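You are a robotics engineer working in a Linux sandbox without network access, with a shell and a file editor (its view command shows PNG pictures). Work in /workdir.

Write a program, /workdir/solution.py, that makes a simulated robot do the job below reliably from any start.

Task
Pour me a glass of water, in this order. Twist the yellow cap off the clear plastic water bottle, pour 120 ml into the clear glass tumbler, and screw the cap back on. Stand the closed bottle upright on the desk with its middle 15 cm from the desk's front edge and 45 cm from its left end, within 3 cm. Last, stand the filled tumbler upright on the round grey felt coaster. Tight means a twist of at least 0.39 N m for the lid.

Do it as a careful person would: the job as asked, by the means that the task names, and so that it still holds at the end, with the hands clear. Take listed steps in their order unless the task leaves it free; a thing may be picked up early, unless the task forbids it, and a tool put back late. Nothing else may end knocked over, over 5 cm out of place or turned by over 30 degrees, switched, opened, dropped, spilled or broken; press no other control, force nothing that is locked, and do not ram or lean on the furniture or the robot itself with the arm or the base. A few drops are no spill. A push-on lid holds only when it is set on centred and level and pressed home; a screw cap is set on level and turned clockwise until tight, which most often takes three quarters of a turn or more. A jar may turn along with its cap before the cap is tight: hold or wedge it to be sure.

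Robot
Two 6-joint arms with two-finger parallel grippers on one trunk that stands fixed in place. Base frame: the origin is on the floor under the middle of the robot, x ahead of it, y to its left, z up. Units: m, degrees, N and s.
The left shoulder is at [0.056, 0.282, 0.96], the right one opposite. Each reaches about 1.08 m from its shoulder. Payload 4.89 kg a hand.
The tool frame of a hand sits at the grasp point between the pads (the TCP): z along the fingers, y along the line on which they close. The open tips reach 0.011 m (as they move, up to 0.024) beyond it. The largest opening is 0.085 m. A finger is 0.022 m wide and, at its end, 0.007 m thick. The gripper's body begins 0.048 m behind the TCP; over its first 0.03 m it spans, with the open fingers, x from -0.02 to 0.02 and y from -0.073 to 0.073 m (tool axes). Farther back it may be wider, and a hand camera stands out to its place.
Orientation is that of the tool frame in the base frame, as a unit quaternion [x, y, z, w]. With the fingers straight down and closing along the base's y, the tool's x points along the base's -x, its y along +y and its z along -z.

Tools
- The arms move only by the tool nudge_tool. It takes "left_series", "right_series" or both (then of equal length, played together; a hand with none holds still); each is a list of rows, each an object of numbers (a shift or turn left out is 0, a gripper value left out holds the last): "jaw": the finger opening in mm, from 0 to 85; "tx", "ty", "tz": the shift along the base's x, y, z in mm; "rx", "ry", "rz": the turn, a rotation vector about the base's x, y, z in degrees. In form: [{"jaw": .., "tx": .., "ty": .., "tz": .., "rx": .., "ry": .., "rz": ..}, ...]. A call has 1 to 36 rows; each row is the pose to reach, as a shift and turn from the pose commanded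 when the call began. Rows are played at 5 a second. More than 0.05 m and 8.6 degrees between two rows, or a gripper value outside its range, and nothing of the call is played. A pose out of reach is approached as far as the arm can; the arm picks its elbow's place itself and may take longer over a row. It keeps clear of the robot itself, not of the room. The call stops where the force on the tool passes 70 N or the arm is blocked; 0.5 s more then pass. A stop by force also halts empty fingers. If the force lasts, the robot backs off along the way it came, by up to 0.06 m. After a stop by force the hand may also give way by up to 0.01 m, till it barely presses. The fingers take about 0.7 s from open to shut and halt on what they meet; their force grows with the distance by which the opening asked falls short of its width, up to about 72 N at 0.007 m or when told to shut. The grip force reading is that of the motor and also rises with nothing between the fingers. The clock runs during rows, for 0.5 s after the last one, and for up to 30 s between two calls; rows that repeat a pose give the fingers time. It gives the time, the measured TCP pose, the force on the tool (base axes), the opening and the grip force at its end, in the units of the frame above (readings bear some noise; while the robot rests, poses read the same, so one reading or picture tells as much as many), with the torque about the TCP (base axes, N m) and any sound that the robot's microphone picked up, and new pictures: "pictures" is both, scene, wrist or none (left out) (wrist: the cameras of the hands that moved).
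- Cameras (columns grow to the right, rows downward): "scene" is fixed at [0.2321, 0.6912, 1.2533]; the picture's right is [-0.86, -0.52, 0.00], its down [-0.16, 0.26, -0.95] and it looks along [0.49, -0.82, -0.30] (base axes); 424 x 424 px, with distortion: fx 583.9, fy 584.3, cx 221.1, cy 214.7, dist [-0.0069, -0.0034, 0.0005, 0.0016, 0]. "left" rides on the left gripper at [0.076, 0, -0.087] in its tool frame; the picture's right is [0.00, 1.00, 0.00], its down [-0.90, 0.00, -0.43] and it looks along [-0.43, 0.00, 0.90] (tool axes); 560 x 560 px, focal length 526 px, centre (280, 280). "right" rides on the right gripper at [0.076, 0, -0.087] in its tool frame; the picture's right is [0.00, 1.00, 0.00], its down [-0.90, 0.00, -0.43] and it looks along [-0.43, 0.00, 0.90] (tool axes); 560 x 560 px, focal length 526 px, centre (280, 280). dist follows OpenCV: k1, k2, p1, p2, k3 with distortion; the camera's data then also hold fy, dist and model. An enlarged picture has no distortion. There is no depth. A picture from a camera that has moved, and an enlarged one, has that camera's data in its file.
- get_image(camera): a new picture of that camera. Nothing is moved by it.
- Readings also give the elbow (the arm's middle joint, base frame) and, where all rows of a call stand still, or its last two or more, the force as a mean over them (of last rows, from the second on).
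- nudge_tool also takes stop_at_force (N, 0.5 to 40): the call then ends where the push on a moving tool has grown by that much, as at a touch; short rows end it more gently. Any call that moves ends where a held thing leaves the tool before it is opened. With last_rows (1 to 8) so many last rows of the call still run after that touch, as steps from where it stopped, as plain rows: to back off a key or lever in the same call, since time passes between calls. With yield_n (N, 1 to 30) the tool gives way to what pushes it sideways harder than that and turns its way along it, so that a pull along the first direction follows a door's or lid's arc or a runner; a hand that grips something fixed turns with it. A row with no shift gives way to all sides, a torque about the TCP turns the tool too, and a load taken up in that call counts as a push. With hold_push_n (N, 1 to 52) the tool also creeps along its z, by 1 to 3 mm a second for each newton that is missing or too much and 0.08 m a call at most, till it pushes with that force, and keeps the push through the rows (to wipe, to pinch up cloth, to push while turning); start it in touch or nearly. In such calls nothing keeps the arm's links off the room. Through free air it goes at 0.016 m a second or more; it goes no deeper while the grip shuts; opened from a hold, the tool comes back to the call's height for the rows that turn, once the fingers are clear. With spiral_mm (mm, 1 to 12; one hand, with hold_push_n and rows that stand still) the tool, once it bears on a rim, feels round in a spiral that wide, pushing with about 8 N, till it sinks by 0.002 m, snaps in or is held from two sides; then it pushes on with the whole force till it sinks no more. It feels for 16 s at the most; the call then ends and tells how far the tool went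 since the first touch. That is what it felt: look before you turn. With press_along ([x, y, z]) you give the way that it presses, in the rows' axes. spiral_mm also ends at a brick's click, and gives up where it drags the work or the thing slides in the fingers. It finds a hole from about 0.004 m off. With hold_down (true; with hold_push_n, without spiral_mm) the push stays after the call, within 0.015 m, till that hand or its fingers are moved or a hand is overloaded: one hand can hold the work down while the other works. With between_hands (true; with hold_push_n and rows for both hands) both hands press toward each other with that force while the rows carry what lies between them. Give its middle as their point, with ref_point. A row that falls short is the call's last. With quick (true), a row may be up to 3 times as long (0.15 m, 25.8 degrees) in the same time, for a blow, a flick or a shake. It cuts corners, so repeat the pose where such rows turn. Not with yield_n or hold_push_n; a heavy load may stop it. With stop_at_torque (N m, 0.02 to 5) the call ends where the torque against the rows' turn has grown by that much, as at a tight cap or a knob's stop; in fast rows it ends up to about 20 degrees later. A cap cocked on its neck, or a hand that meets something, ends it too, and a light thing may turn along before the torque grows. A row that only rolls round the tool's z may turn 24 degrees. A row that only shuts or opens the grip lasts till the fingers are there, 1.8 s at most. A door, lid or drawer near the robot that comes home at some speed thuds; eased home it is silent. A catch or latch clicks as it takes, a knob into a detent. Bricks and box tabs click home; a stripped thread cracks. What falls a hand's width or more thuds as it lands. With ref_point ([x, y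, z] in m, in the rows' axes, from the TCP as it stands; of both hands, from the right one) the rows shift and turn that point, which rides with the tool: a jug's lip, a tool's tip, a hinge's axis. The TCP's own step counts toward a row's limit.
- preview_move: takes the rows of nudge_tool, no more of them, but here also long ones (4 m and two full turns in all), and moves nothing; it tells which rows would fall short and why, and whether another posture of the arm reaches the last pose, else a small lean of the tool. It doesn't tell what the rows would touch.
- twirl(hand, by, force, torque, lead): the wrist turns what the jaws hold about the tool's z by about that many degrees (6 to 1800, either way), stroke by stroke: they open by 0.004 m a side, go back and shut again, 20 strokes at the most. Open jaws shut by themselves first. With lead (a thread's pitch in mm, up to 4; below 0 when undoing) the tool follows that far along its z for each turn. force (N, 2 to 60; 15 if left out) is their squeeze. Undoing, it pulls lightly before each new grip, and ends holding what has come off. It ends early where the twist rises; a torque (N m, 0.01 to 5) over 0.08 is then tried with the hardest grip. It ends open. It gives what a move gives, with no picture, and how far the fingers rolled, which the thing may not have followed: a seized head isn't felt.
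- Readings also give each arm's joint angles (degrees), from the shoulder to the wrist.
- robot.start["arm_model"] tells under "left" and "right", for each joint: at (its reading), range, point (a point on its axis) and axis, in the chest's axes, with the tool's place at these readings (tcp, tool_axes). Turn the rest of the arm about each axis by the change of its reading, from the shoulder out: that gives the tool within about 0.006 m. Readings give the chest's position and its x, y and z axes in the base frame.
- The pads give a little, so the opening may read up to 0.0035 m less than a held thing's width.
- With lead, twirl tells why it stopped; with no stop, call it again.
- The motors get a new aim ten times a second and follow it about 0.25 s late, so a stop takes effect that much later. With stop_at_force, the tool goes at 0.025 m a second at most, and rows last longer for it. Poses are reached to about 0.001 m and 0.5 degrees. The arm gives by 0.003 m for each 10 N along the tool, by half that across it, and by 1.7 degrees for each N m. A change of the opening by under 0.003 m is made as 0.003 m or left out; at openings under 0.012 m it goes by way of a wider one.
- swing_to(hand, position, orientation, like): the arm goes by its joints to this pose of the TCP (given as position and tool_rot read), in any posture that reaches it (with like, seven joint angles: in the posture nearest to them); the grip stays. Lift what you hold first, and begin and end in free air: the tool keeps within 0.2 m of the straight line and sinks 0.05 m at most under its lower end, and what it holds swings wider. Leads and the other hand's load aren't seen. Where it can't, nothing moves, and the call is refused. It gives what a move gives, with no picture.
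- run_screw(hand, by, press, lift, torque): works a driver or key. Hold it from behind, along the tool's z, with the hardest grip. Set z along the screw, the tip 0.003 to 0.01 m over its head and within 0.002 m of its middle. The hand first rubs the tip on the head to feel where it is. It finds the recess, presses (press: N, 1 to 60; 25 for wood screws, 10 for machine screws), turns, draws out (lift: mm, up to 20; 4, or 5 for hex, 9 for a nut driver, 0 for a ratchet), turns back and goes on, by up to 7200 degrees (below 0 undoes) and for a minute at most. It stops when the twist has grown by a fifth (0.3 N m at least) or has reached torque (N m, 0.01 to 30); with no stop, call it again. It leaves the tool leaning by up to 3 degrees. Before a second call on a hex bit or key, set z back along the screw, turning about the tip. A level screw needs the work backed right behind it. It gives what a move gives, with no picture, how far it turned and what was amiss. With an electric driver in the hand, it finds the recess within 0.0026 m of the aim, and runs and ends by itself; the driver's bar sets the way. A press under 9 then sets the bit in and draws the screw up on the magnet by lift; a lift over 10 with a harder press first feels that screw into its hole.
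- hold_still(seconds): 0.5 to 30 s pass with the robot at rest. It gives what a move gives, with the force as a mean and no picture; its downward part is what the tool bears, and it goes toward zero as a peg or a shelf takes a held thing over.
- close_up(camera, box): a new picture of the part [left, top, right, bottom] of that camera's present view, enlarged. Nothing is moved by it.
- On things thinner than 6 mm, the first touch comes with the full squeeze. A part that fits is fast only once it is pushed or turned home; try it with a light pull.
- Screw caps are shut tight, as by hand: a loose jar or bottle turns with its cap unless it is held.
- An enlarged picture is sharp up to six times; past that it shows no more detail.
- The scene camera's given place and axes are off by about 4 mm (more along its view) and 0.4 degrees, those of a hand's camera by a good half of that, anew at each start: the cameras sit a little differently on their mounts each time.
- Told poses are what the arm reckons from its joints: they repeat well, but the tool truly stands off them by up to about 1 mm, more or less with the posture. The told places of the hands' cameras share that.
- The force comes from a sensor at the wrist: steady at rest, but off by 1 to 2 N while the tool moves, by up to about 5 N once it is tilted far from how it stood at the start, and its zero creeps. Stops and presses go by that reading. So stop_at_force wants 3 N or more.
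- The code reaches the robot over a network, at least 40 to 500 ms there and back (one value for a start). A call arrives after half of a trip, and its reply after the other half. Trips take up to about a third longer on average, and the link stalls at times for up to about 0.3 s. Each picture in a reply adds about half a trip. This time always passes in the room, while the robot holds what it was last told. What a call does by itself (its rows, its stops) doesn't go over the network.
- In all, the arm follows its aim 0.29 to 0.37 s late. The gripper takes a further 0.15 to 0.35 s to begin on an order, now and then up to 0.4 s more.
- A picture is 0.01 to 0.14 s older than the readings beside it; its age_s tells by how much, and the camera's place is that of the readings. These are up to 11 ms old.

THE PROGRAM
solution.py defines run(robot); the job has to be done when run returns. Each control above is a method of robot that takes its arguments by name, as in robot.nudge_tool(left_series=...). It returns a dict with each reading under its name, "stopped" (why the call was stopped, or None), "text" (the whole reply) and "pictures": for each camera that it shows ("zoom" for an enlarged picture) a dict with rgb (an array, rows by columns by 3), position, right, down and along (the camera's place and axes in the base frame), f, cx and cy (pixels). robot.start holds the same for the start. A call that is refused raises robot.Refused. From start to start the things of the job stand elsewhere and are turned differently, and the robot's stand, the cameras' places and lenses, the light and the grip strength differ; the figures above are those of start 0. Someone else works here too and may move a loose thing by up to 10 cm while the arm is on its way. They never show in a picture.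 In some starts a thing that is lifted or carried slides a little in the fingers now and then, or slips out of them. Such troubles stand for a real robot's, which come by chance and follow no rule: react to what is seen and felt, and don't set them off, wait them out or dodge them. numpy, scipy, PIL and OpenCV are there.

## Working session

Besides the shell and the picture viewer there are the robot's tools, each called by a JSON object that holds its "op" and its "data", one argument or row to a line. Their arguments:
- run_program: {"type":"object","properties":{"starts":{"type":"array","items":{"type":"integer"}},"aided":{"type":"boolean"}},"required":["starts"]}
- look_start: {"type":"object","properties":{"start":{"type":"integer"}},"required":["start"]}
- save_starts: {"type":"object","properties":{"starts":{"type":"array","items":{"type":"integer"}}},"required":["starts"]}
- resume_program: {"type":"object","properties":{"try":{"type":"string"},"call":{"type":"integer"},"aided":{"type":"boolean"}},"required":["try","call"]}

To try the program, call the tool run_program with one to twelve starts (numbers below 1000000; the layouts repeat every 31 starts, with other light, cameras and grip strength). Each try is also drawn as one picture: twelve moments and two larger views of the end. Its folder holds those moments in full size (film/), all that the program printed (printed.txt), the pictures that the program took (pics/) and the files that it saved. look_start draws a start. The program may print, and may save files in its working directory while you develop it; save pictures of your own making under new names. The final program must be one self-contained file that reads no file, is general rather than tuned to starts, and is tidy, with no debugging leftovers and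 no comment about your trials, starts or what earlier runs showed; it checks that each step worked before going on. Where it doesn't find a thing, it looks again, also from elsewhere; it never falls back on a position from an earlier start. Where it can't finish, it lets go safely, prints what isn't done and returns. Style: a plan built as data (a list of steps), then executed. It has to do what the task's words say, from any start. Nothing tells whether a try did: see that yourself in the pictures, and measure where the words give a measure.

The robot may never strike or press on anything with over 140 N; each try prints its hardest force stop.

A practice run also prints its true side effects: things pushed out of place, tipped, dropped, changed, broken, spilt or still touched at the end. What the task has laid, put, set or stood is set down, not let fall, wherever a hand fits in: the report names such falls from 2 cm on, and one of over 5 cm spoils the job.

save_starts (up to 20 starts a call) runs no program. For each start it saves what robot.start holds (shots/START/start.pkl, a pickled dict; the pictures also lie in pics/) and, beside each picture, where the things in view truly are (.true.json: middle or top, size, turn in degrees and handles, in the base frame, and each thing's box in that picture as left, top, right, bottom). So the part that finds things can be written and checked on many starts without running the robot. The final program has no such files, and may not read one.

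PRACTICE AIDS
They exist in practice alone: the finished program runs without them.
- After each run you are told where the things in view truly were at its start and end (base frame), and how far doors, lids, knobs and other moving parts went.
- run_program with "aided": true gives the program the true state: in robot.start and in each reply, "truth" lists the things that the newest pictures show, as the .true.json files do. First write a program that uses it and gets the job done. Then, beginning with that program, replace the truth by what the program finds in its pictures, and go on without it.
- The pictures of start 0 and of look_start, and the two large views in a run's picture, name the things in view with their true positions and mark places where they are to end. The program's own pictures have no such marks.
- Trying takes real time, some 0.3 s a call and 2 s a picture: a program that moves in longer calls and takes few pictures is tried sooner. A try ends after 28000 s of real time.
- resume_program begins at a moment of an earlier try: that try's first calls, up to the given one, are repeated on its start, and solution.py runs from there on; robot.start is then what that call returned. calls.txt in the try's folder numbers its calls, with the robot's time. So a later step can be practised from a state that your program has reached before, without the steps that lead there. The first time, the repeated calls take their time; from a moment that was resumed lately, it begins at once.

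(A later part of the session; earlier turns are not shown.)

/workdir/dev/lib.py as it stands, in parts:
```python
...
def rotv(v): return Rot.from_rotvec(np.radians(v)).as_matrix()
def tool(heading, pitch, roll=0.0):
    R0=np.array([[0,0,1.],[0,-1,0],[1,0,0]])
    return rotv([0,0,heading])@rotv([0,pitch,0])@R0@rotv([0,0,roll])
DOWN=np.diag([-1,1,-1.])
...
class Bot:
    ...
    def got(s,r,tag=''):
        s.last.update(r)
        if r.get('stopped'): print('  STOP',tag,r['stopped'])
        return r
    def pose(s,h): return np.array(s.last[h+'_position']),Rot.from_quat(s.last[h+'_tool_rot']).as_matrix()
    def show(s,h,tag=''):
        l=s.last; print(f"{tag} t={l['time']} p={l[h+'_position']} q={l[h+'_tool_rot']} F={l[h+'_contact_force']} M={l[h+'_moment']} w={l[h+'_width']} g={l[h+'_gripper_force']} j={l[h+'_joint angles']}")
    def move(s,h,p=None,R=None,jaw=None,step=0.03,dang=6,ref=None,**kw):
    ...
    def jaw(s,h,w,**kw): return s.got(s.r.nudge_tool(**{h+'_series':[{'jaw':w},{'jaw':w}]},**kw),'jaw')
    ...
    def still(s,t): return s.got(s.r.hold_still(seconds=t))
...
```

View /workdir/runs/004_start0/film.png

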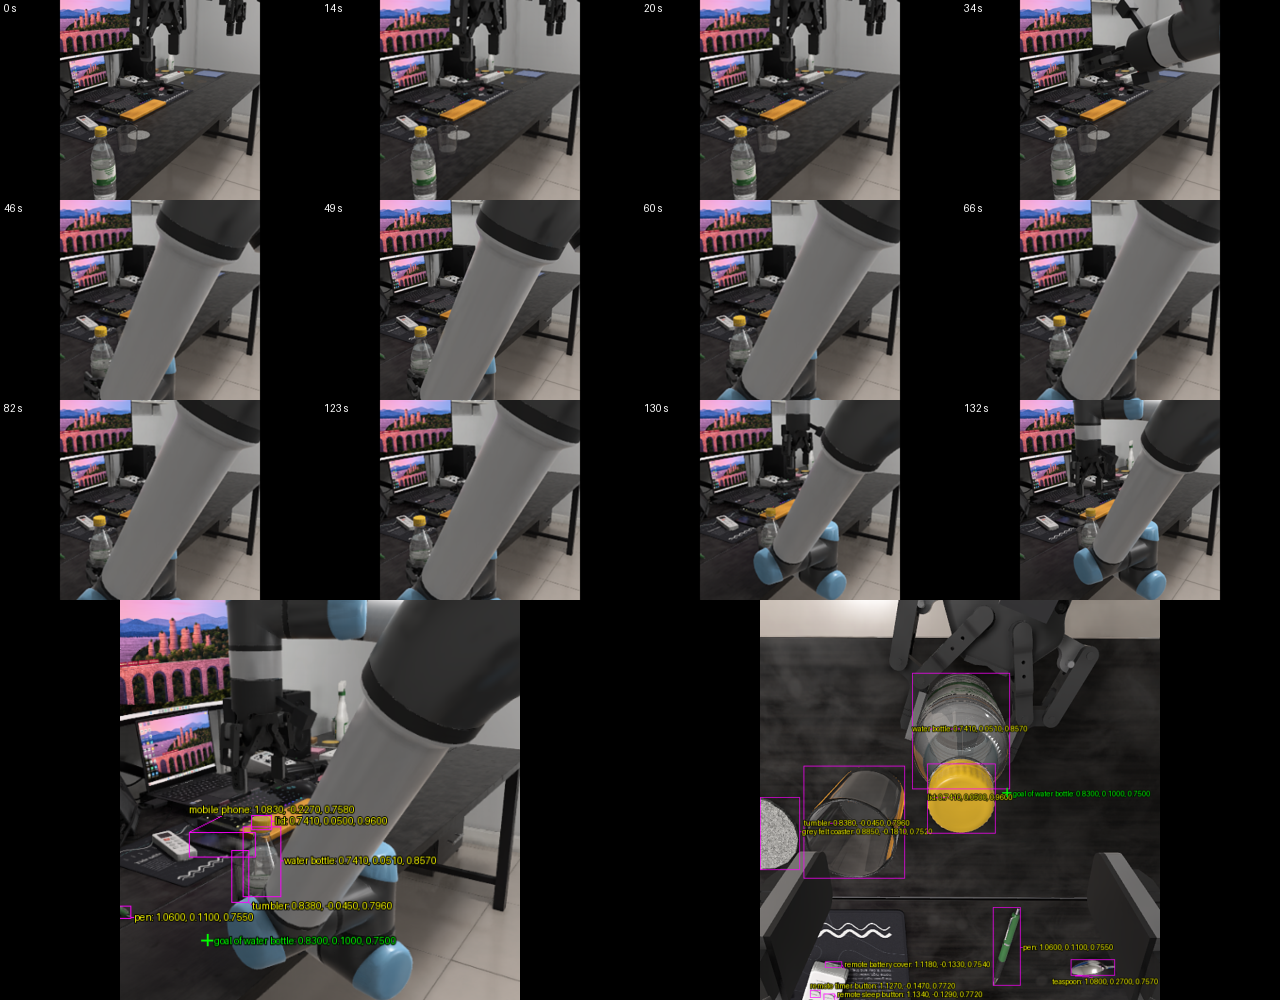

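```bash
cd /workdir/dev; cat > mont.py <<'EOF'
import sys
from PIL import Image, ImageDraw
out=sys.argv[1]; cols=int(sys.argv[2]); sz=int(sys.argv[3]); fs=sys.argv[4:]
W=Image.new('RGB',(cols*sz,((len(fs)+cols-1)//cols)*sz))
for i,f in enumerate(fs):
    im=Image.open(f).convert('RGB'); k=sz/max(im.size); im=im.resize((int(im.size[0]*k),int(im.size[1]*k)),Image.LANCZOS)
    ImageDraw.Draw(im).text((3,3),'/'.join(f.split('/')[-3:]).replace('pics/',''),fill=(0,255,255))
    W.paste(im,((i%cols)*sz,(i//cols)*sz))
W.save(out)
EOF
P=../runs/004_start0/pics; python3 mont.py /tmp/a.png 3 560 $P/017_left.png $P/018_zoom.png $P/019_zoom.png $P/020_left.png $P/027_left.png $P/051_right.png
```

```text
(no output)
```

View /tmp/a.png

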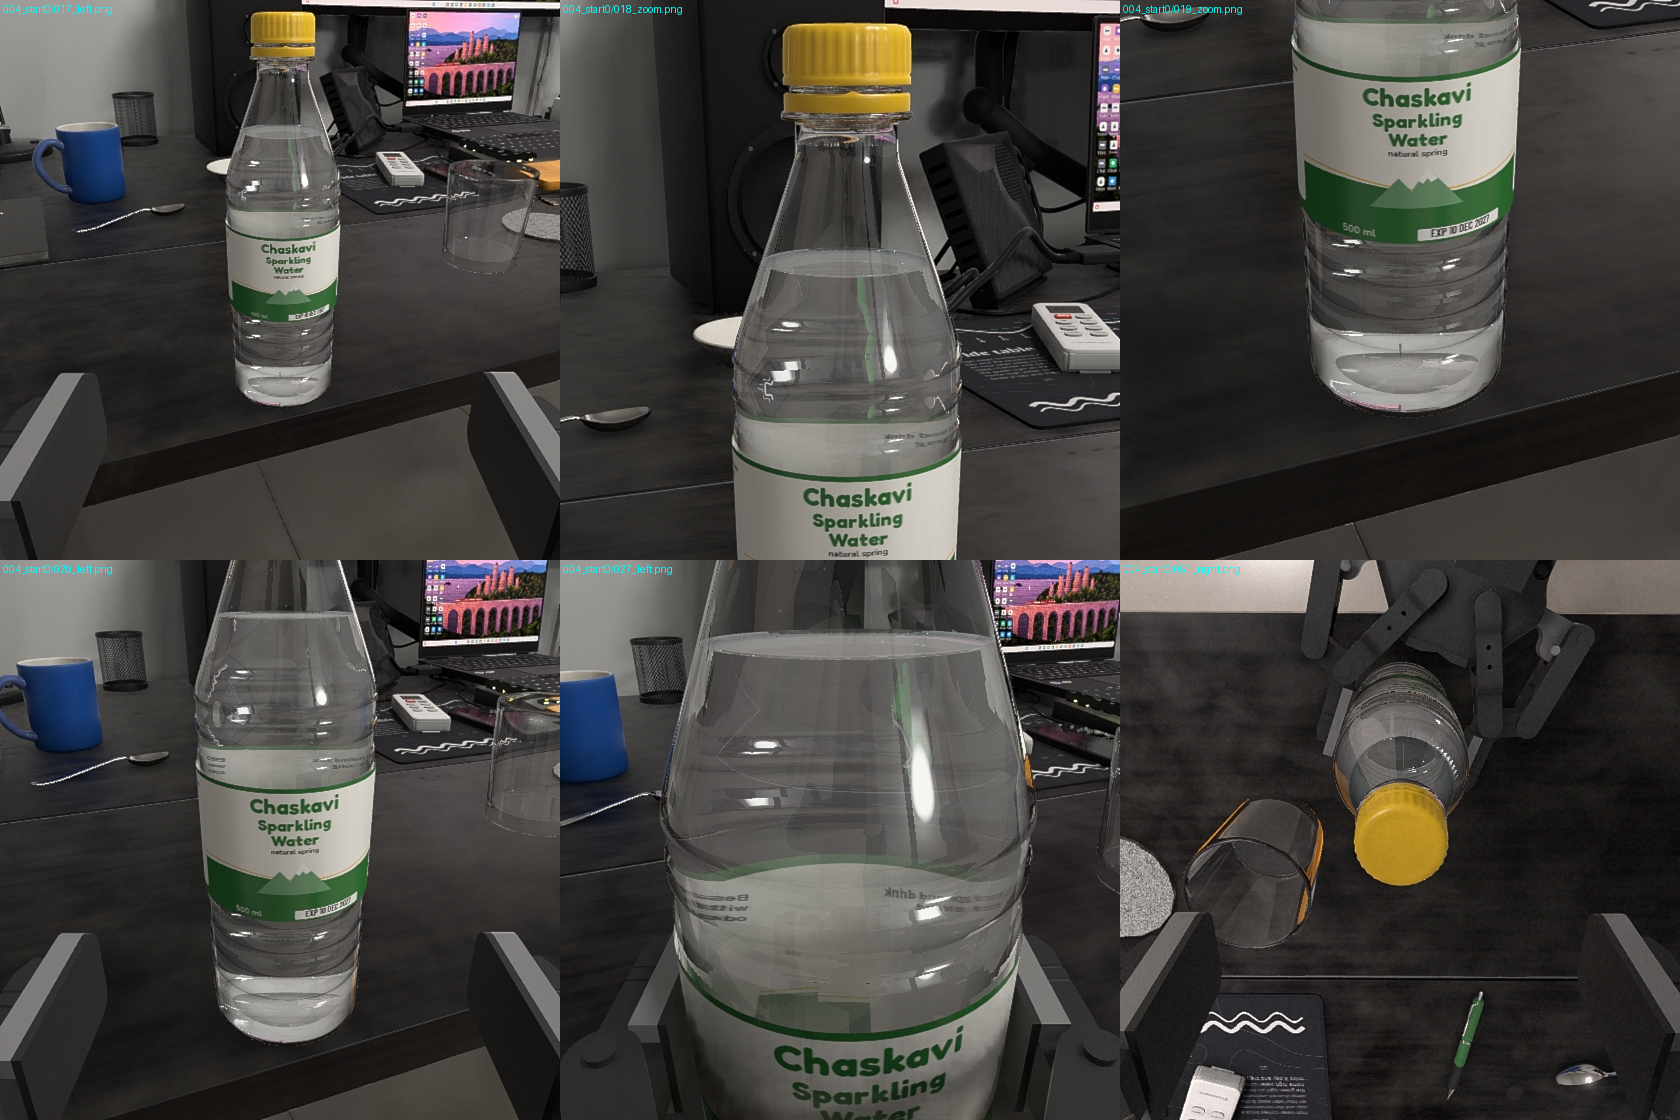

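```bash
cd /workdir/dev; cat >> lib.py <<'EOF'
def tr(b,names=('water bottle','lid','tumbler')):
    for t in b.last.get('truth',[]):
        if t['name'] in names: print('    T',{k:v for k,v in t.items() if k not in('size',)})
def extra(r): 
    print('    X',[l for l in r['text'].split('\n') if not l.startswith(('left_','right_','chest','time'))], 'mean',r.get('left_mean force'),r.get('right_mean force'))
EOF
cat > e2.py <<'EOF'
def run(robot):
    b=Bot(robot)
    print(robot.start.keys())
    b.move('right',[0.7405,0.0503,0.9775],DOWN,jaw=50,pictures='wrist'); b.show('right','down')
    r=b.jaw('right',26,pictures='wrist'); b.show('right','grip'); b.show('left'); tr(b); extra(r)
    # manual turn, small steps
    for k in range(10):
        rows=[{'rz':5*(i+1),'tz':5*(i+1)/360*3} for i in range(4)]
        r=b.got(robot.nudge_tool(right_series=rows,pictures='wrist' if k%3==2 else 'none')); b.show('right','turn%d'%k); extra(r)
        if k%3==2: tr(b,('lid','water bottle'))
    r=b.got(robot.twirl(hand='right',by=-720,lead=-3,force=30)); b.show('right','twirl'); extra(r)
    r=b.got(robot.get_image(camera='right')); tr(b)
    r=b.got(robot.get_image(camera='scene')); tr(b)
    p,R=b.pose('right')
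    r=b.move('right',p+[0,0,0.03],stop_at_force=5,pictures='both'); b.show('right','up'); extra(r); tr(b)
EOF
cat lib.py e2.py > ../solution.py
```

```text
(no output)
```

{"op": "resume_program", "data": {
  "try": "004_start0",
  "call": 37,
  "aided": true
}}

```text
start 0: the program ran to its end; ended at 171 s after 16 calls; force stops 0; side effects: water bottle is still touched; water bottle/cap is still touched; picture: runs/005_start0/film.png
truly, at the start (base frame, m): water bottle middle [0.716, 0.21, 0.856], turned -105.0 degrees; tumbler middle [0.838, -0.045, 0.796], turned 95.0 degrees; desk front strip top [0.81, -0.55, 0.75], turned -90.0 degrees; grey felt coaster middle [0.885, -0.181, 0.752], turned 83.0 degrees; lid middle [0.716, 0.21, 0.96], turned -105.0 degrees
truly, at the end (base frame, m): water bottle middle [0.741, 0.05, 0.857], turned -104.0 degrees; tumbler middle [0.838, -0.045, 0.796], turned 95.0 degrees; lid middle [0.742, 0.051, 0.999], turned -104.0 degrees; pen middle [1.06, 0.11, 0.755], turned -10.0 degrees; teaspoon middle [1.08, 0.27, 0.757], turned -78.0 degrees; mobile phone middle [1.083, -0.227, 0.758], turned -92.0 degrees
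truly, parts that move: remote sleep button slides from 0 (shut) to 2 (open) mm: -0 at the start, -0 to -0 on the way, -0 at the end; remote timer button slides from 0 (shut) to 2 (open) mm: -0 at the start, -0 to -0 on the way, -0 at the end; remote battery cover slides from 0 (shut) to 50 (open) mm: 0 at the start, 0 to 0 on the way, 0 at the end
0.7, 89.9, -134.9]
    X ["right joints allow a turn about the tool's z of: [310.0, -40.0]"] mean None None
turn8 t=149.5 p=[0.741, 0.0503, 0.9802] q=[1.0, -0.002, -0.003, 0.001] F=[0.1, 0.7, -0.2] M=[-0.06, 0.01, -0.05] w=0.0312 g=41.1 j=[25.3, 50.2, 0.0, 41.1, 90.9, 89.9, -154.5]
    X ["right joints allow a turn about the tool's z of: [330.0, -20.0]"] mean None None
    T {'name': 'water bottle', 'centre': [0.741, 0.05, 0.857], 'yaw': -104.0, 'tilt': 0, 'foot_top_z': [0.75, 0.963]}
    T {'name': 'lid', 'centre': [0.741, 0.05, 0.962], 'yaw': 76.0, 'tilt': 0, 'foot_top_z': [0.956, 0.969]}
turn9 t=151.1 p=[0.7411, 0.0504, 0.9803] q=[0.985, 0.174, -0.004, 0.001] F=[-0.2, 0.7, 0.8] M=[-0.11, 0.07, -0.04] w=0.0312 g=41.4 j=[25.3, 50.3, 0.0, 41.0, 90.8, 90.0, -174.7]
    X ["right joints allow a turn about the tool's z of: [350.0, 0.0]"] mean None None
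  STOP  it has come off its thread and is still held
twirl t=168.9 p=[0.7418, 0.0508, 0.9858] q=[1.0, -0.003, -0.004, 0.002] F=[0.5, 0.3, -0.4] M=[-0.05, 0.09, -0.02] w=0.0312 g=71.3 j=[25.3, 50.4, 0.0, 39.9, 89.9, 90.0, -154.4]
    X ['fingers rolled: -160.0', 'strokes: 2', 'stopped: it has come off its thread and is still held'] mean None None
    T {'name': 'water bottle', 'centre': [0.741, 0.05, 0.857], 'yaw': -104.0, 'tilt': 0, 'foot_top_z': [0.75, 0.963]}
    T {'name': 'tumbler', 'centre': [0.838, -0.045, 0.796], 'yaw': 95.0, 'tilt': 0, 'foot_top_z': [0.75, 0.842]}
    T {'name': 'lid', 'centre': [0.742, 0.051, 0.968], 'yaw': -104.0, 'tilt': 0, 'foot_top_z': [0.961, 0.975]}
    T {'name': 'water bottle', 'centre': [0.741, 0.05, 0.857], 'yaw': -104.0, 'tilt': 0, 'foot_top_z': [0.75, 0.963]}
    T {'name': 'tumbler', 'centre': [0.838, -0.045, 0.796], 'yaw': 95.0, 'tilt': 0, 'foot_top_z': [0.75, 0.842]}
    T {'name': 'lid', 'centre': [0.742, 0.051, 0.968], 'yaw': -104.0, 'tilt': 0, 'foot_top_z': [0.961, 0.975]}
up t=171.1 p=[0.7417, 0.0505, 1.0166] q=[1.0, -0.003, -0.004, 0.002] F=[-0.2, 0.0, -0.3] M=[-0.03, -0.03, -0.02] w=0.0312 g=71.8 j=[25.3, 50.6, 0.0, 35.1, 85.2, 90.0, -154.4]
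    X ["right joints allow a turn about the tool's z of: [330.0, -20.0]"] mean None None
    T {'name': 'water bottle', 'centre': [0.741, 0.05, 0.857], 'yaw': -104.0, 'tilt': 0, 'foot_top_z': [0.75, 0.963]}
    T {'name': 'tumbler', 'centre': [0.838, -0.045, 0.796], 'yaw': 95.0, 'tilt': 0, 'foot_top_z': [0.75, 0.842]}
    T {'name': 'lid', 'centre': [0.742, 0.051, 0.999], 'yaw': -104.0, 'tilt': 0, 'foot_top_z': [0.992, 1.005]}
```

```bash
cd /workdir/runs/005_start0; ls pics | grep png | tr '\n' ' '; cat printed.txt | sed -e 's/ q=.*F=/ F=/' | grep -v "joints allow" | cut -c1-400 | head -30; P=pics; python3 ../../dev/mont.py /tmp/a.png 3 500 $(ls pics/*.png | sed -n '2,3p;8,20p')
```

```text
053_right.png 053_scene.png 054_right.png 055_right.png 059_right.png 062_right.png 066_right.png 070_right.png 071_scene.png 072_right.png 072_scene.png down t=133.5 p=[0.7408, 0.05, 0.9779] F=[-0.1, 0.5, 0.0] M=[-0.08, -0.02, 0.02] w=0.0504 g=0.1 j=[25.3, 49.6, 0.0, 42.8, 92.6, 89.9, 25.3]
grip t=135.8 p=[0.7409, 0.0501, 0.9779] F=[0.1, 0.6, 0.2] M=[-0.07, 0.06, 0.04] w=0.0312 g=41.7 j=[25.3, 49.6, 0.0, 42.7, 92.5, 89.9, 25.3]
 t=135.8 p=[0.7403, 0.0506, 0.84] F=[2.5, -2.7, -10.1] M=[-0.19, -0.67, 0.14] w=0.0632 g=41.8 j=[17.9, 44.5, 0.0, 101.1, 55.6, -88.0, -0.2]
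    T {'name': 'water bottle', 'centre': [0.741, 0.05, 0.857], 'yaw': -104.0, 'tilt': 0, 'foot_top_z': [0.75, 0.963]}
    T {'name': 'tumbler', 'centre': [0.838, -0.045, 0.796], 'yaw': 95.0, 'tilt': 0, 'foot_top_z': [0.75, 0.842]}
    T {'name': 'lid', 'centre': [0.741, 0.05, 0.96], 'yaw': -104.0, 'tilt': 0, 'foot_top_z': [0.954, 0.967]}
turn0 t=137.3 p=[0.7408, 0.0498, 0.9783] F=[0.6, -0.4, 1.1] M=[-0.13, 0.05, -0.3] w=0.0312 g=41.3 j=[25.2, 49.7, 0.0, 42.5, 92.3, 89.8, 5.8]
turn1 t=138.8 p=[0.7411, 0.0503, 0.9784] F=[-0.2, 0.2, 0.2] M=[-0.07, -0.01, -0.03] w=0.0312 g=41.7 j=[25.3, 49.9, 0.0, 41.9, 91.8, 89.9, -14.7]
turn2 t=140.3 p=[0.7411, 0.0502, 0.9786] F=[-0.3, 0.1, 0.5] M=[0.0, -0.01, -0.03] w=0.0312 g=41.9 j=[25.3, 49.9, 0.0, 41.9, 91.8, 89.8, -34.8]
    T {'name': 'water bottle', 'centre': [0.741, 0.05, 0.857], 'yaw': -104.0, 'tilt': 0, 'foot_top_z': [0.75, 0.963]}
    T {'name': 'lid', 'centre': [0.741, 0.05, 0.961], 'yaw': -44.0, 'tilt': 0, 'foot_top_z': [0.954, 0.967]}
turn3 t=142.0 p=[0.7409, 0.05, 0.9789] F=[0.1, 0.1, 0.0] M=[0.03, -0.04, -0.02] w=0.0312 g=41.2 j=[25.2, 49.9, 0.0, 41.9, 91.7, 89.8, -54.9]
turn4 t=143.5 p=[0.7413, 0.0502, 0.9791] F=[0.0, 0.5, 0.0] M=[-0.07, 0.03, -0.04] w=0.0312 g=41.3 j=[25.2, 50.1, 0.0, 41.5, 91.3, 89.8, -74.6]
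turn5 t=145.0 p=[0.7412, 0.0502, 0.9793] F=[0.2, 0.2, 0.2] M=[0.0, 0.02, -0.01] w=0.0312 g=41.3 j=[25.2, 50.1, 0.0, 41.4, 91.2, 89.8, -94.7]
    T {'name': 'water bottle', 'centre': [0.741, 0.05, 0.857], 'yaw': -104.0, 'tilt': 0, 'foot_top_z': [0.75, 0.963]}
    T {'name': 'lid', 'centre': [0.741, 0.05, 0.961], 'yaw': 16.0, 'tilt': 0, 'foot_top_z': [0.955, 0.968]}
turn6 t=146.5 p=[0.7411, 0.05, 0.9796] F=[0.7, 0.6, 0.2] M=[-0.02, 0.04, -0.04] w=0.0312 g=40.9 j=[25.2, 50.2, 0.0, 41.3, 91.0, 89.8, -114.8]
turn7 t=148.0 p=[0.7412, 0.0505, 0.9799] F=[0.2, 0.3, 0.3] M=[-0.06, 0.05, -0.05] w=0.0312 g=41.7 j=[25.3, 50.3, 0.0, 40.9, 90.7, 89.9, -134.9]
turn8 t=149.5 p=[0.741, 0.0503, 0.9802] F=[0.1, 0.7, -0.2] M=[-0.06, 0.01, -0.05] w=0.0312 g=41.1 j=[25.3, 50.2, 0.0, 41.1, 90.9, 89.9, -154.5]
    T {'name': 'water bottle', 'centre': [0.741, 0.05, 0.857], 'yaw': -104.0, 'tilt': 0, 'foot_top_z': [0.75, 0.963]}
    T {'name': 'lid', 'centre': [0.741, 0.05, 0.962], 'yaw': 76.0, 'tilt': 0, 'foot_top_z': [0.956, 0.969]}
turn9 t=151.1 p=[0.7411, 0.0504, 0.9803] F=[-0.2, 0.7, 0.8] M=[-0.11, 0.07, -0.04] w=0.0312 g=41.4 j=[25.3, 50.3, 0.0, 41.0, 90.8, 90.0, -174.7]
  STOP  it has come off its thread and is still held
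twirl t=168.9 p=[0.7418, 0.0508, 0.9858] F=[0.5, 0.3, -0.4] M=[-0.05, 0.09, -0.02] w=0.0312 g=71.3 j=[25.3, 50.4, 0.0, 39.9, 89.9, 90.0, -154.4]
    X ['fingers rolled: -160.0', 'strokes: 2', 'stopped: it has come off its thread and is still held'] mean None None
    T {'name': 'water bottle', 'centre': [0.741, 0.05, 0.857], 'yaw': -104.0, 'tilt': 0, 'foot_top_z': [0.75, 0.963]}
    T {'name': 'tumbler', 'centre': [0.838, -0.045, 0.796], 'yaw': 95.0, 'tilt': 0, 'foot_top_z': [0.75, 0.842]}
    T {'name': 'lid', 'centre': [0.742, 0.051, 0.968], 'yaw': -104.0, 'tilt': 0, 'foot_top_z': [0.961, 0.975]}
    T {'name': 'water bottle', 'centre': [0.741, 0.05, 0.857], 'yaw': -104.0, 'tilt': 0, 'foot_top_z': [0.75, 0.963]}
    T {'name': 'tumbler', 'centre': [0.838, -0.045, 0.796], 'yaw': 95.0, 'tilt': 0, 'foot_top_z': [0.75, 0.842]}
```

View /tmp/a.png

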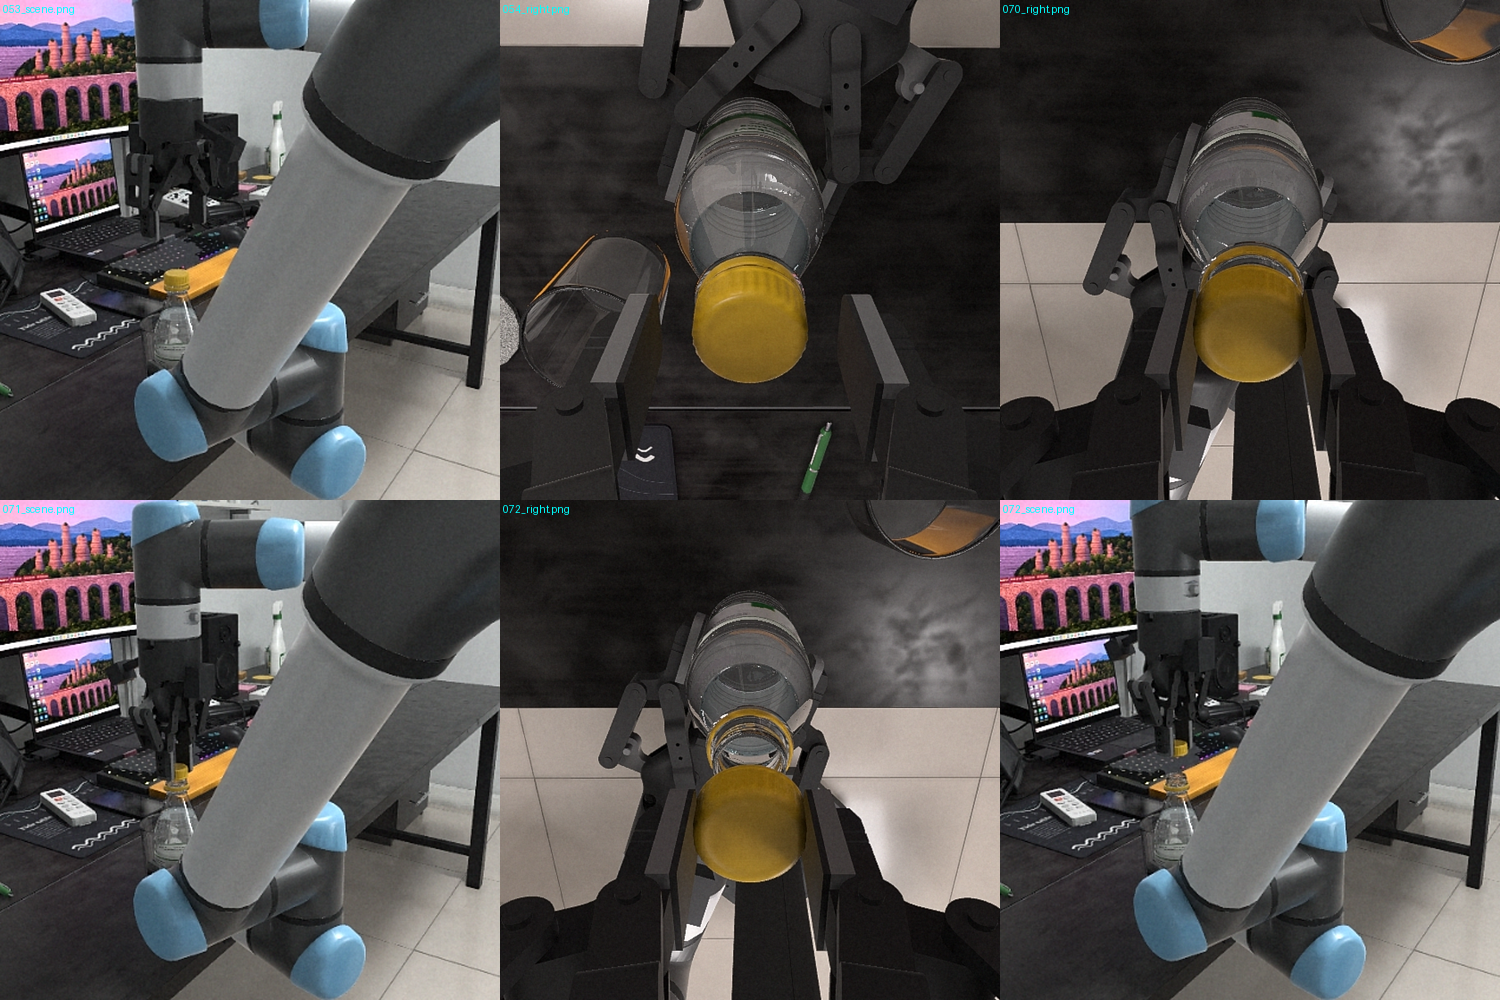

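```bash
cd /workdir/dev; tail -2 ../runs/005_start0/calls.txt; cat > e3.py <<'EOF'
def run(robot):
    b=Bot(robot)
    p,R=b.pose('right')
    T=np.array([0.838,-0.045,0.842])
    b.move('right',[0.70,-0.15,1.05],rotv([0,0,90])@DOWN)
    # look from the right side
    Rr=rotv([0,0,90])@rotv([0,-35,0])@DOWN
    cam=np.array([0.76,-0.33,0.97]); 
    Rr=rotv([0,0,75])@rotv([0,-45,0])@DOWN
    b.move('right',cam-Rr@np.array([0.076,0,-0.087]),Rr,pictures='wrist'); b.show('right')
    p0,R0=b.pose('left')
    R0=tool(-20,0)
    lip_t=np.array([0.963-0.84,0.0115,0])
    def W(t=4):
        r=b.still(t); return np.array(r['left_mean force'])
    b.move('left',p0+[0,0,0.02],R0)
    ser=[W(0.5) for _ in range(30)]; print('0.5s',np.array(ser)[:,2],np.std(ser,axis=0))
    ser=[W(3) for _ in range(10)]; print('3s',np.array(ser)[:,2],np.std(ser,axis=0))
    ser=[W(10) for _ in range(6)]; print('10s',np.array(ser)[:,2],np.std(ser,axis=0))
    side=R0[:,1]
    def pose(th):
        R=tool(-20,0,th)
        h=np.interp(th,[0,30,55,70,90],[0.15,0.11,0.06,0.03,0.015])
        back=np.interp(th,[0,30,55,70,90],[0.08,0.05,0.015,0.012,0.012])
        return T+[0,0,h]-side*back-R@lip_t,R
    cur=[0]
    def go(th,rate=3,**kw):
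        pa,Ra=b.pose('left'); n=max(1,int(np.ceil(abs(th-cur[0])/rate))); rows=[]
        for t in np.linspace(cur[0],th,n+1)[1:]:
            p,R=pose(t); rows.append(dict(zip(('tx','ty','tz','rx','ry','rz'),map(float,np.r_[(p-pa)*1000,Rot.from_matrix(R@Ra.T).as_rotvec(degrees=True)]))))
        cur[0]=th
        return b.got(robot.nudge_tool(left_series=rows,**kw))
    b.move('left',*pose(0))
    print('w0',W(5))
    go(50); print('w50',W(5)); b.got(robot.get_image(camera='right')); tr(b)
    for th in (60,64,68,71,74,77,80,83):
        r=go(th,1.5); extra(r)
        b.got(robot.get_image(camera='right'))
        print(th,W(1),W(1),W(2),W(4)); extra(b.last); tr(b)
        go(50); print('  w50',W(5))
    go(0); print('w0',W(5))
    b.got(robot.get_image(camera='right')); b.got(robot.get_image(camera='left')); tr(b)
EOF
cat lib.py e3.py > ../solution.py
```

```text
52 169.1 s get_image
53 171.1 s nudge_tool
```

{"op": "resume_program", "data": {
  "try": "005_start0",
  "call": 53,
  "aided": true
}}

```text
start 0: the program ran to its end; ended at 512 s after 122 calls; force stops 0; side effects: water bottle is still touched; water bottle/cap is still touched; picture: runs/006_start0/film.png
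truly, at the start (base frame, m): water bottle middle [0.716, 0.21, 0.856], turned -105.0 degrees; tumbler middle [0.838, -0.045, 0.796], turned 95.0 degrees; desk front strip top [0.81, -0.55, 0.75], turned -90.0 degrees; grey felt coaster middle [0.885, -0.181, 0.752], turned 83.0 degrees; lid middle [0.716, 0.21, 0.96], turned -105.0 degrees
truly, at the end (base frame, m): water bottle middle [0.87, 0.041, 0.885], turned -104.0 degrees; tumbler middle [0.838, -0.045, 0.796], turned 95.0 degrees; desk front strip top [0.81, -0.55, 0.75], turned -90.0 degrees; grey felt coaster middle [0.885, -0.181, 0.752], turned 83.0 degrees; lid middle [0.793, -0.207, 0.95], turned 155.0 degrees; pen middle [1.06, 0.11, 0.755], turned -10.0 degrees; teaspoon middle [1.08, 0.27, 0.757], turned -78.0 degrees; mobile phone middle [1.083, -0.227, 0.758], turned -92.0 degrees; trinket dish middle [1.215, 0.09, 0.762], turned -90.0 degrees; air conditioner remote middle [1.166, -0.152, 0.762], turned -111.0 degrees; control key middle [1.11, -0.311, 0.778], slid to -0.0 (shut 0.0, open 0.004); shift key middle [1.129, -0.32, 0.78], slid to -0.0 (shut 0.0, open 0.004); caps lock key middle [1.148, -0.315, 0.781], slid to -0.0 (shut 0.0, open 0.004); a key middle [1.148, -0.342, 0.781], slid to -0.0 (shut 0.0, open 0.004); tab key middle [1.167, -0.313, 0.783], slid to -0.0 (shut 0.0, open 0.004); q key middle [1.167, -0.337, 0.783], slid to -0.0 (shut 0.0, open 0.004)
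truly, parts that move: remote battery cover slides from 0 (shut) to 50 (open) mm: 0 at the start, 0 to 0 on the way, 0 at the end; remote sleep button slides from 0 (shut) to 2 (open) mm: -0 at the start, -0 to -0 on the way, -0 at the end; remote timer button slides from 0 (shut) to 2 (open) mm: -0 at the start, -0 to -0 on the way, -0 at the end; control key slides from 0 (shut) to 4 (open) mm: -0 at the start, -0 to -0 on the way, -0 at the end; menu key slides from 0 (shut) to 4 (open) mm: -0 at the start, -0 to -0 on the way, -0 at the end; alt key slides from 0 (shut) to 4 (open) mm: -0 at the start, -0 to -0 on the way, -0 at the end; shift key slides from 0 (shut) to 4 (open) mm: -0 at the start, -0 to -0 on the way, -0 at the end; z key slides from 0 (shut) to 4 (open) mm: -0 at the start, -0 to -0 on the way, -0 at the end
ter bottle', 'centre': [0.879, 0.065, 0.851], 'yaw': -89.0, 'tilt': 74, 'foot_top_z': [0.788, 0.915]}
    T {'name': 'tumbler', 'centre': [0.838, -0.045, 0.796], 'yaw': 95.0, 'tilt': 0, 'foot_top_z': [0.75, 0.842]}
    T {'name': 'lid', 'centre': [0.793, -0.207, 0.95], 'yaw': 155.0, 'tilt': 45, 'foot_top_z': [0.932, 0.968]}
  w50 [ 2.45 -2.58 -9.52]
    X ["left joints allow a turn about the tool's z of: [90.0, -250.0]"] mean None None
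77 [ 2.03 -3.07 -9.5 ] [ 2.02 -3.09 -9.41] [ 2.02 -3.08 -9.34] [ 2.   -3.04 -9.31]
    X [] mean [2.0, -3.04, -9.31] [0.08, 1.23, 0.17]
    T {'name': 'water bottle', 'centre': [0.879, 0.066, 0.854], 'yaw': -84.0, 'tilt': 77, 'foot_top_z': [0.796, 0.913]}
    T {'name': 'tumbler', 'centre': [0.838, -0.045, 0.796], 'yaw': 95.0, 'tilt': 0, 'foot_top_z': [0.75, 0.842]}
    T {'name': 'lid', 'centre': [0.793, -0.207, 0.95], 'yaw': 155.0, 'tilt': 45, 'foot_top_z': [0.932, 0.968]}
  w50 [ 2.34 -2.93 -9.09]
    X ["left joints allow a turn about the tool's z of: [90.0, -250.0]"] mean None None
80 [ 2.31 -2.71 -9.1 ] [ 2.31 -2.72 -9.03] [ 2.28 -2.73 -8.98] [ 2.25 -2.74 -8.92]
    X [] mean [2.25, -2.74, -8.92] [0.06, 1.26, 0.17]
    T {'name': 'water bottle', 'centre': [0.879, 0.067, 0.858], 'yaw': -79.0, 'tilt': 80, 'foot_top_z': [0.804, 0.912]}
    T {'name': 'tumbler', 'centre': [0.838, -0.045, 0.796], 'yaw': 95.0, 'tilt': 0, 'foot_top_z': [0.75, 0.842]}
    T {'name': 'lid', 'centre': [0.793, -0.207, 0.95], 'yaw': 155.0, 'tilt': 45, 'foot_top_z': [0.932, 0.968]}
  w50 [ 2.09 -2.65 -8.95]
    X ["left joints allow a turn about the tool's z of: [90.0, -250.0]"] mean None None
83 [ 2.14 -3.06 -8.71] [ 2.16 -3.05 -8.62] [ 2.19 -3.06 -8.5 ] [ 2.18 -3.05 -8.41]
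    X [] mean [2.18, -3.05, -8.41] [0.09, 1.27, 0.27]
    T {'name': 'water bottle', 'centre': [0.88, 0.066, 0.861], 'yaw': -70.0, 'tilt': 82, 'foot_top_z': [0.812, 0.91]}
    T {'name': 'tumbler', 'centre': [0.838, -0.045, 0.796], 'yaw': 95.0, 'tilt': 0, 'foot_top_z': [0.75, 0.842]}
    T {'name': 'lid', 'centre': [0.793, -0.207, 0.95], 'yaw': 155.0, 'tilt': 45, 'foot_top_z': [0.932, 0.968]}
  w50 [ 1.89 -2.7  -8.42]
w0 [ 2.13 -2.72 -8.33]
    T {'name': 'water bottle', 'centre': [0.87, 0.041, 0.885], 'yaw': -104.0, 'tilt': 0, 'foot_top_z': [0.779, 0.992]}
    T {'name': 'tumbler', 'centre': [0.838, -0.045, 0.796], 'yaw': 95.0, 'tilt': 0, 'foot_top_z': [0.75, 0.842]}
    T {'name': 'lid', 'centre': [0.793, -0.207, 0.95], 'yaw': 155.0, 'tilt': 45, 'foot_top_z': [0.932, 0.968]}
```

```bash
cd /workdir/runs/006_start0; ls pics | grep png | tr '\n' ' '; cat printed.txt | grep -v "joints allow\|tumbler\|'lid'" | cut -c1-300 | head -50; P=pics; python3 ../../dev/mont.py /tmp/a.png 3 560 $(ls pics/*right.png | sed -n '3p;5p;7p;9p;11p;12p')
```

```text
074_right.png 074_scene.png 076_right.png 138_right.png 140_right.png 149_right.png 158_right.png 168_right.png 177_right.png 186_right.png 195_right.png 203_right.png 214_right.png 215_left.png  t=177.2 p=[0.7899, -0.2191, 0.963] q=[-0.563, 0.732, 0.232, 0.307] F=[-0.1, 1.2, -0.1] M=[-0.14, -0.09, -0.11] w=0.0312 g=71.8 j=[-8.3, 33.1, 0.0, 86.6, 126.8, 45.3, -80.5]
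0.5s [-9.78 -9.77 -9.78 -9.82 -9.79 -9.8  -9.81 -9.81 -9.78 -9.81 -9.8  -9.83 -9.79 -9.8  -9.81 -9.81 -9.79 -9.8  -9.83 -9.83 -9.83 -9.81 -9.86 -9.83 -9.83 -9.85 -9.81 -9.87 -9.84 -9.86] [0.0311 0.0384 0.0251]
3s [-9.82 -9.8  -9.8  -9.78 -9.76 -9.76 -9.76 -9.74 -9.76 -9.76] [0.0192 0.0291 0.0237]
10s [-9.79 -9.82 -9.82 -9.83 -9.88 -9.83] [0.0419 0.0129 0.0267]
w0 [ 1.92 -3.   -9.72]
w50 [ 2.56 -2.85 -9.16]
    T {'name': 'water bottle', 'centre': [0.877, 0.059, 0.852], 'yaw': -100.0, 'tilt': 50, 'foot_top_z': [0.757, 0.948]}
60 [ 2.35 -3.03 -9.73] [ 2.37 -3.05 -9.75] [ 2.42 -3.07 -9.73] [ 2.41 -3.11 -9.74]
    X [] mean [2.41, -3.11, -9.74] [0.25, 1.1, 0.05]
    T {'name': 'water bottle', 'centre': [0.877, 0.059, 0.85], 'yaw': -98.0, 'tilt': 60, 'foot_top_z': [0.766, 0.933]}
  w50 [  2.39  -2.66 -10.  ]
64 [ 1.97 -2.91 -9.43] [ 1.93 -2.9  -9.42] [ 1.93 -2.9  -9.43] [ 1.89 -2.9  -9.4 ]
    X [] mean [1.89, -2.9, -9.4] [0.3, 1.13, 0.07]
    T {'name': 'water bottle', 'centre': [0.877, 0.062, 0.848], 'yaw': -97.0, 'tilt': 64, 'foot_top_z': [0.77, 0.927]}
  w50 [ 2.14 -2.66 -9.66]
68 [ 2.09 -2.75 -9.54] [ 2.11 -2.77 -9.54] [ 2.1  -2.74 -9.55] [ 2.13 -2.75 -9.58]
    X [] mean [2.13, -2.75, -9.58] [0.36, 1.21, 0.08]
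    T {'name': 'water bottle', 'centre': [0.878, 0.064, 0.848], 'yaw': -95.0, 'tilt': 67, 'foot_top_z': [0.775, 0.921]}
  w50 [ 2.62 -2.54 -9.43]
71 [ 1.77 -3.28 -9.52] [ 1.79 -3.29 -9.53] [ 1.77 -3.28 -9.54] [ 1.72 -3.28 -9.55]
    X [] mean [1.72, -3.28, -9.55] [0.36, 1.19, 0.1]
    T {'name': 'water bottle', 'centre': [0.879, 0.065, 0.847], 'yaw': -93.0, 'tilt': 71, 'foot_top_z': [0.779, 0.916]}
  w50 [ 2.53 -2.48 -9.47]
74 [ 2.   -2.8  -9.38] [ 1.98 -2.78 -9.38] [ 1.98 -2.82 -9.35] [ 1.98 -2.79 -9.32]
    X [] mean [1.98, -2.79, -9.32] [0.23, 1.26, 0.16]
    T {'name': 'water bottle', 'centre': [0.879, 0.065, 0.851], 'yaw': -89.0, 'tilt': 74, 'foot_top_z': [0.788, 0.915]}
  w50 [ 2.45 -2.58 -9.52]
77 [ 2.03 -3.07 -9.5 ] [ 2.02 -3.09 -9.41] [ 2.02 -3.08 -9.34] [ 2.   -3.04 -9.31]
    X [] mean [2.0, -3.04, -9.31] [0.08, 1.23, 0.17]
    T {'name': 'water bottle', 'centre': [0.879, 0.066, 0.854], 'yaw': -84.0, 'tilt': 77, 'foot_top_z': [0.796, 0.913]}
  w50 [ 2.34 -2.93 -9.09]
80 [ 2.31 -2.71 -9.1 ] [ 2.31 -2.72 -9.03] [ 2.28 -2.73 -8.98] [ 2.25 -2.74 -8.92]
    X [] mean [2.25, -2.74, -8.92] [0.06, 1.26, 0.17]
    T {'name': 'water bottle', 'centre': [0.879, 0.067, 0.858], 'yaw': -79.0, 'tilt': 80, 'foot_top_z': [0.804, 0.912]}
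  w50 [ 2.09 -2.65 -8.95]
83 [ 2.14 -3.06 -8.71] [ 2.16 -3.05 -8.62] [ 2.19 -3.06 -8.5 ] [ 2.18 -3.05 -8.41]
    X [] mean [2.18, -3.05, -8.41] [0.09, 1.27, 0.27]
    T {'name': 'water bottle', 'centre': [0.88, 0.066, 0.861], 'yaw': -70.0, 'tilt': 82, 'foot_top_z': [0.812, 0.91]}
  w50 [ 1.89 -2.7  -8.42]
w0 [ 2.13 -2.72 -8.33]
    T {'name': 'water bottle', 'centre': [0.87, 0.041, 0.885], 'yaw': -104.0, 'tilt': 0, 'foot_top_z': [0.779, 0.992]}
```

View /tmp/a.png

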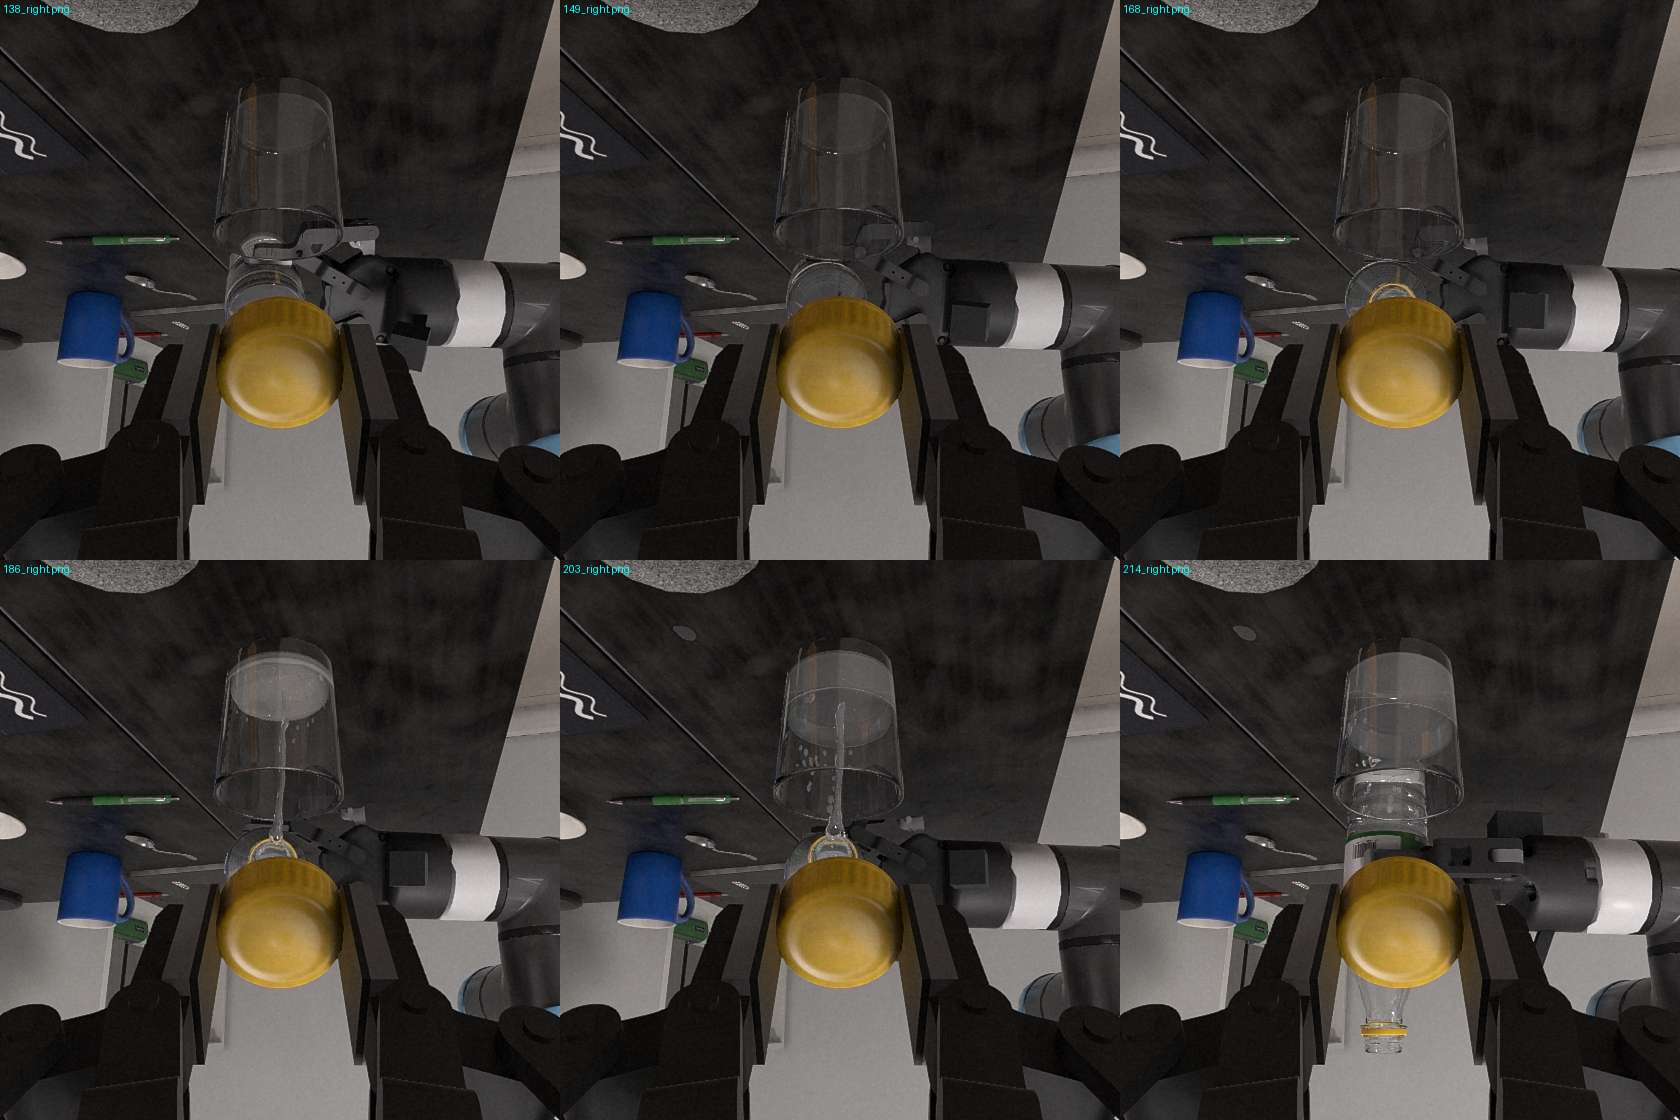

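```bash
cd /workdir/runs/006_start0; ls -l --time-style=full-iso . pics | head -30; cat > ../../dev/vis.py <<'EOF'
import numpy as np, cv2, json
def load(f):
    d=json.load(open(f.replace('.png','.json'))); d={k:(np.array(v) if isinstance(v,list) else v) for k,v in d.items()}
    d['rgb']=cv2.imread(f)[:,:,::-1].copy(); return d
def proj(c,P):
    d=np.asarray(P)-c['position']; z=d@c['along']
    return np.stack([c['cx']+c['f']*(d@c['right'])/z, c['cy']+c.get('fy',c['f'])*(d@c['down'])/z],-1)
def circ(xy,z,r,n=180):
    a=np.linspace(0,2*np.pi,n); return np.c_[xy[0]+r*np.cos(a),xy[1]+r*np.sin(a),np.full(n,z)]
EOF
cd /workdir/dev; python3 - <<'EOF'
from vis import *
ims=[]
for n in ('140','177','186','195','214'):
    c=load(f'../runs/006_start0/pics/{n}_right.png'); k=3
    im=cv2.resize(c['rgb'][60:280,200:360],None,fx=k,fy=k,interpolation=cv2.INTER_CUBIC)
    im=np.clip(im*2.2,0,255).astype(np.uint8)
    if n=='140':
      for z,r in ((0.75,0.035),(0.842,0.04),(0.76,0.033)):
        for u in proj(c,circ((0.838,-0.045),z,r,40)): cv2.circle(im,(int((u[0]-200)*k),int((u[1]-60)*k)),1,(255,0,0),-1)
    ims.append(im)
cv2.imwrite('/tmp/a.png',np.hstack(ims)[:,:,::-1])
EOF
```

```text
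.:
total 960
-rw-r--r-- 1 agent agent   3854 1970-01-01 00:00:00.000000000 +0000 calls.txt
drwxr-xr-x 2 agent agent   4096 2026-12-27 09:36:17.031497747 +0000 film
-rw-r--r-- 1 agent agent 951767 1970-01-01 00:00:00.000000000 +0000 film.png
drwxr-xr-x 2 agent agent   4096 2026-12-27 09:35:24.680364614 +0000 pics
-rw-r--r-- 1 agent agent   6053 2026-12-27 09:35:24.687495540 +0000 printed.txt
-rw-r--r-- 1 agent agent   5627 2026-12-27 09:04:28.223955354 +0000 solution.py

pics:
total 6392
-rw-r--r-- 1 agent agent    199 1970-01-01 00:00:00.000000000 +0000 074_right.json
-rw-r--r-- 1 agent agent 471704 1970-01-01 00:00:00.000000000 +0000 074_right.png
-rw-r--r-- 1 agent agent    278 1970-01-01 00:00:00.000000000 +0000 074_scene.json
-rw-r--r-- 1 agent agent 312181 1970-01-01 00:00:00.000000000 +0000 074_scene.png
-rw-r--r-- 1 agent agent    198 1970-01-01 00:00:00.000000000 +0000 076_right.json
-rw-r--r-- 1 agent agent 481097 1970-01-01 00:00:00.000000000 +0000 076_right.png
-rw-r--r-- 1 agent agent    198 1970-01-01 00:00:00.000000000 +0000 138_right.json
-rw-r--r-- 1 agent agent 475104 1970-01-01 00:00:00.000000000 +0000 138_right.png
-rw-r--r-- 1 agent agent    198 1970-01-01 00:00:00.000000000 +0000 140_right.json
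-rw-r--r-- 1 agent agent 475177 1970-01-01 00:00:00.000000000 +0000 140_right.png
-rw-r--r-- 1 agent agent    199 1970-01-01 00:00:00.000000000 +0000 149_right.json
-rw-r--r-- 1 agent agent 472519 1970-01-01 00:00:00.000000000 +0000 149_right.png
-rw-r--r-- 1 agent agent    197 1970-01-01 00:00:00.000000000 +0000 158_right.json
-rw-r--r-- 1 agent agent 476004 1970-01-01 00:00:00.000000000 +0000 158_right.png
-rw-r--r-- 1 agent agent    199 1970-01-01 00:00:00.000000000 +0000 168_right.json
-rw-r--r-- 1 agent agent 475492 1970-01-01 00:00:00.000000000 +0000 168_right.png
-rw-r--r-- 1 agent agent    199 1970-01-01 00:00:00.000000000 +0000 177_right.json
-rw-r--r-- 1 agent agent 473240 1970-01-01 00:00:00.000000000 +0000 177_right.png
-rw-r--r-- 1 agent agent    197 1970-01-01 00:00:00.000000000 +0000 186_right.json
```

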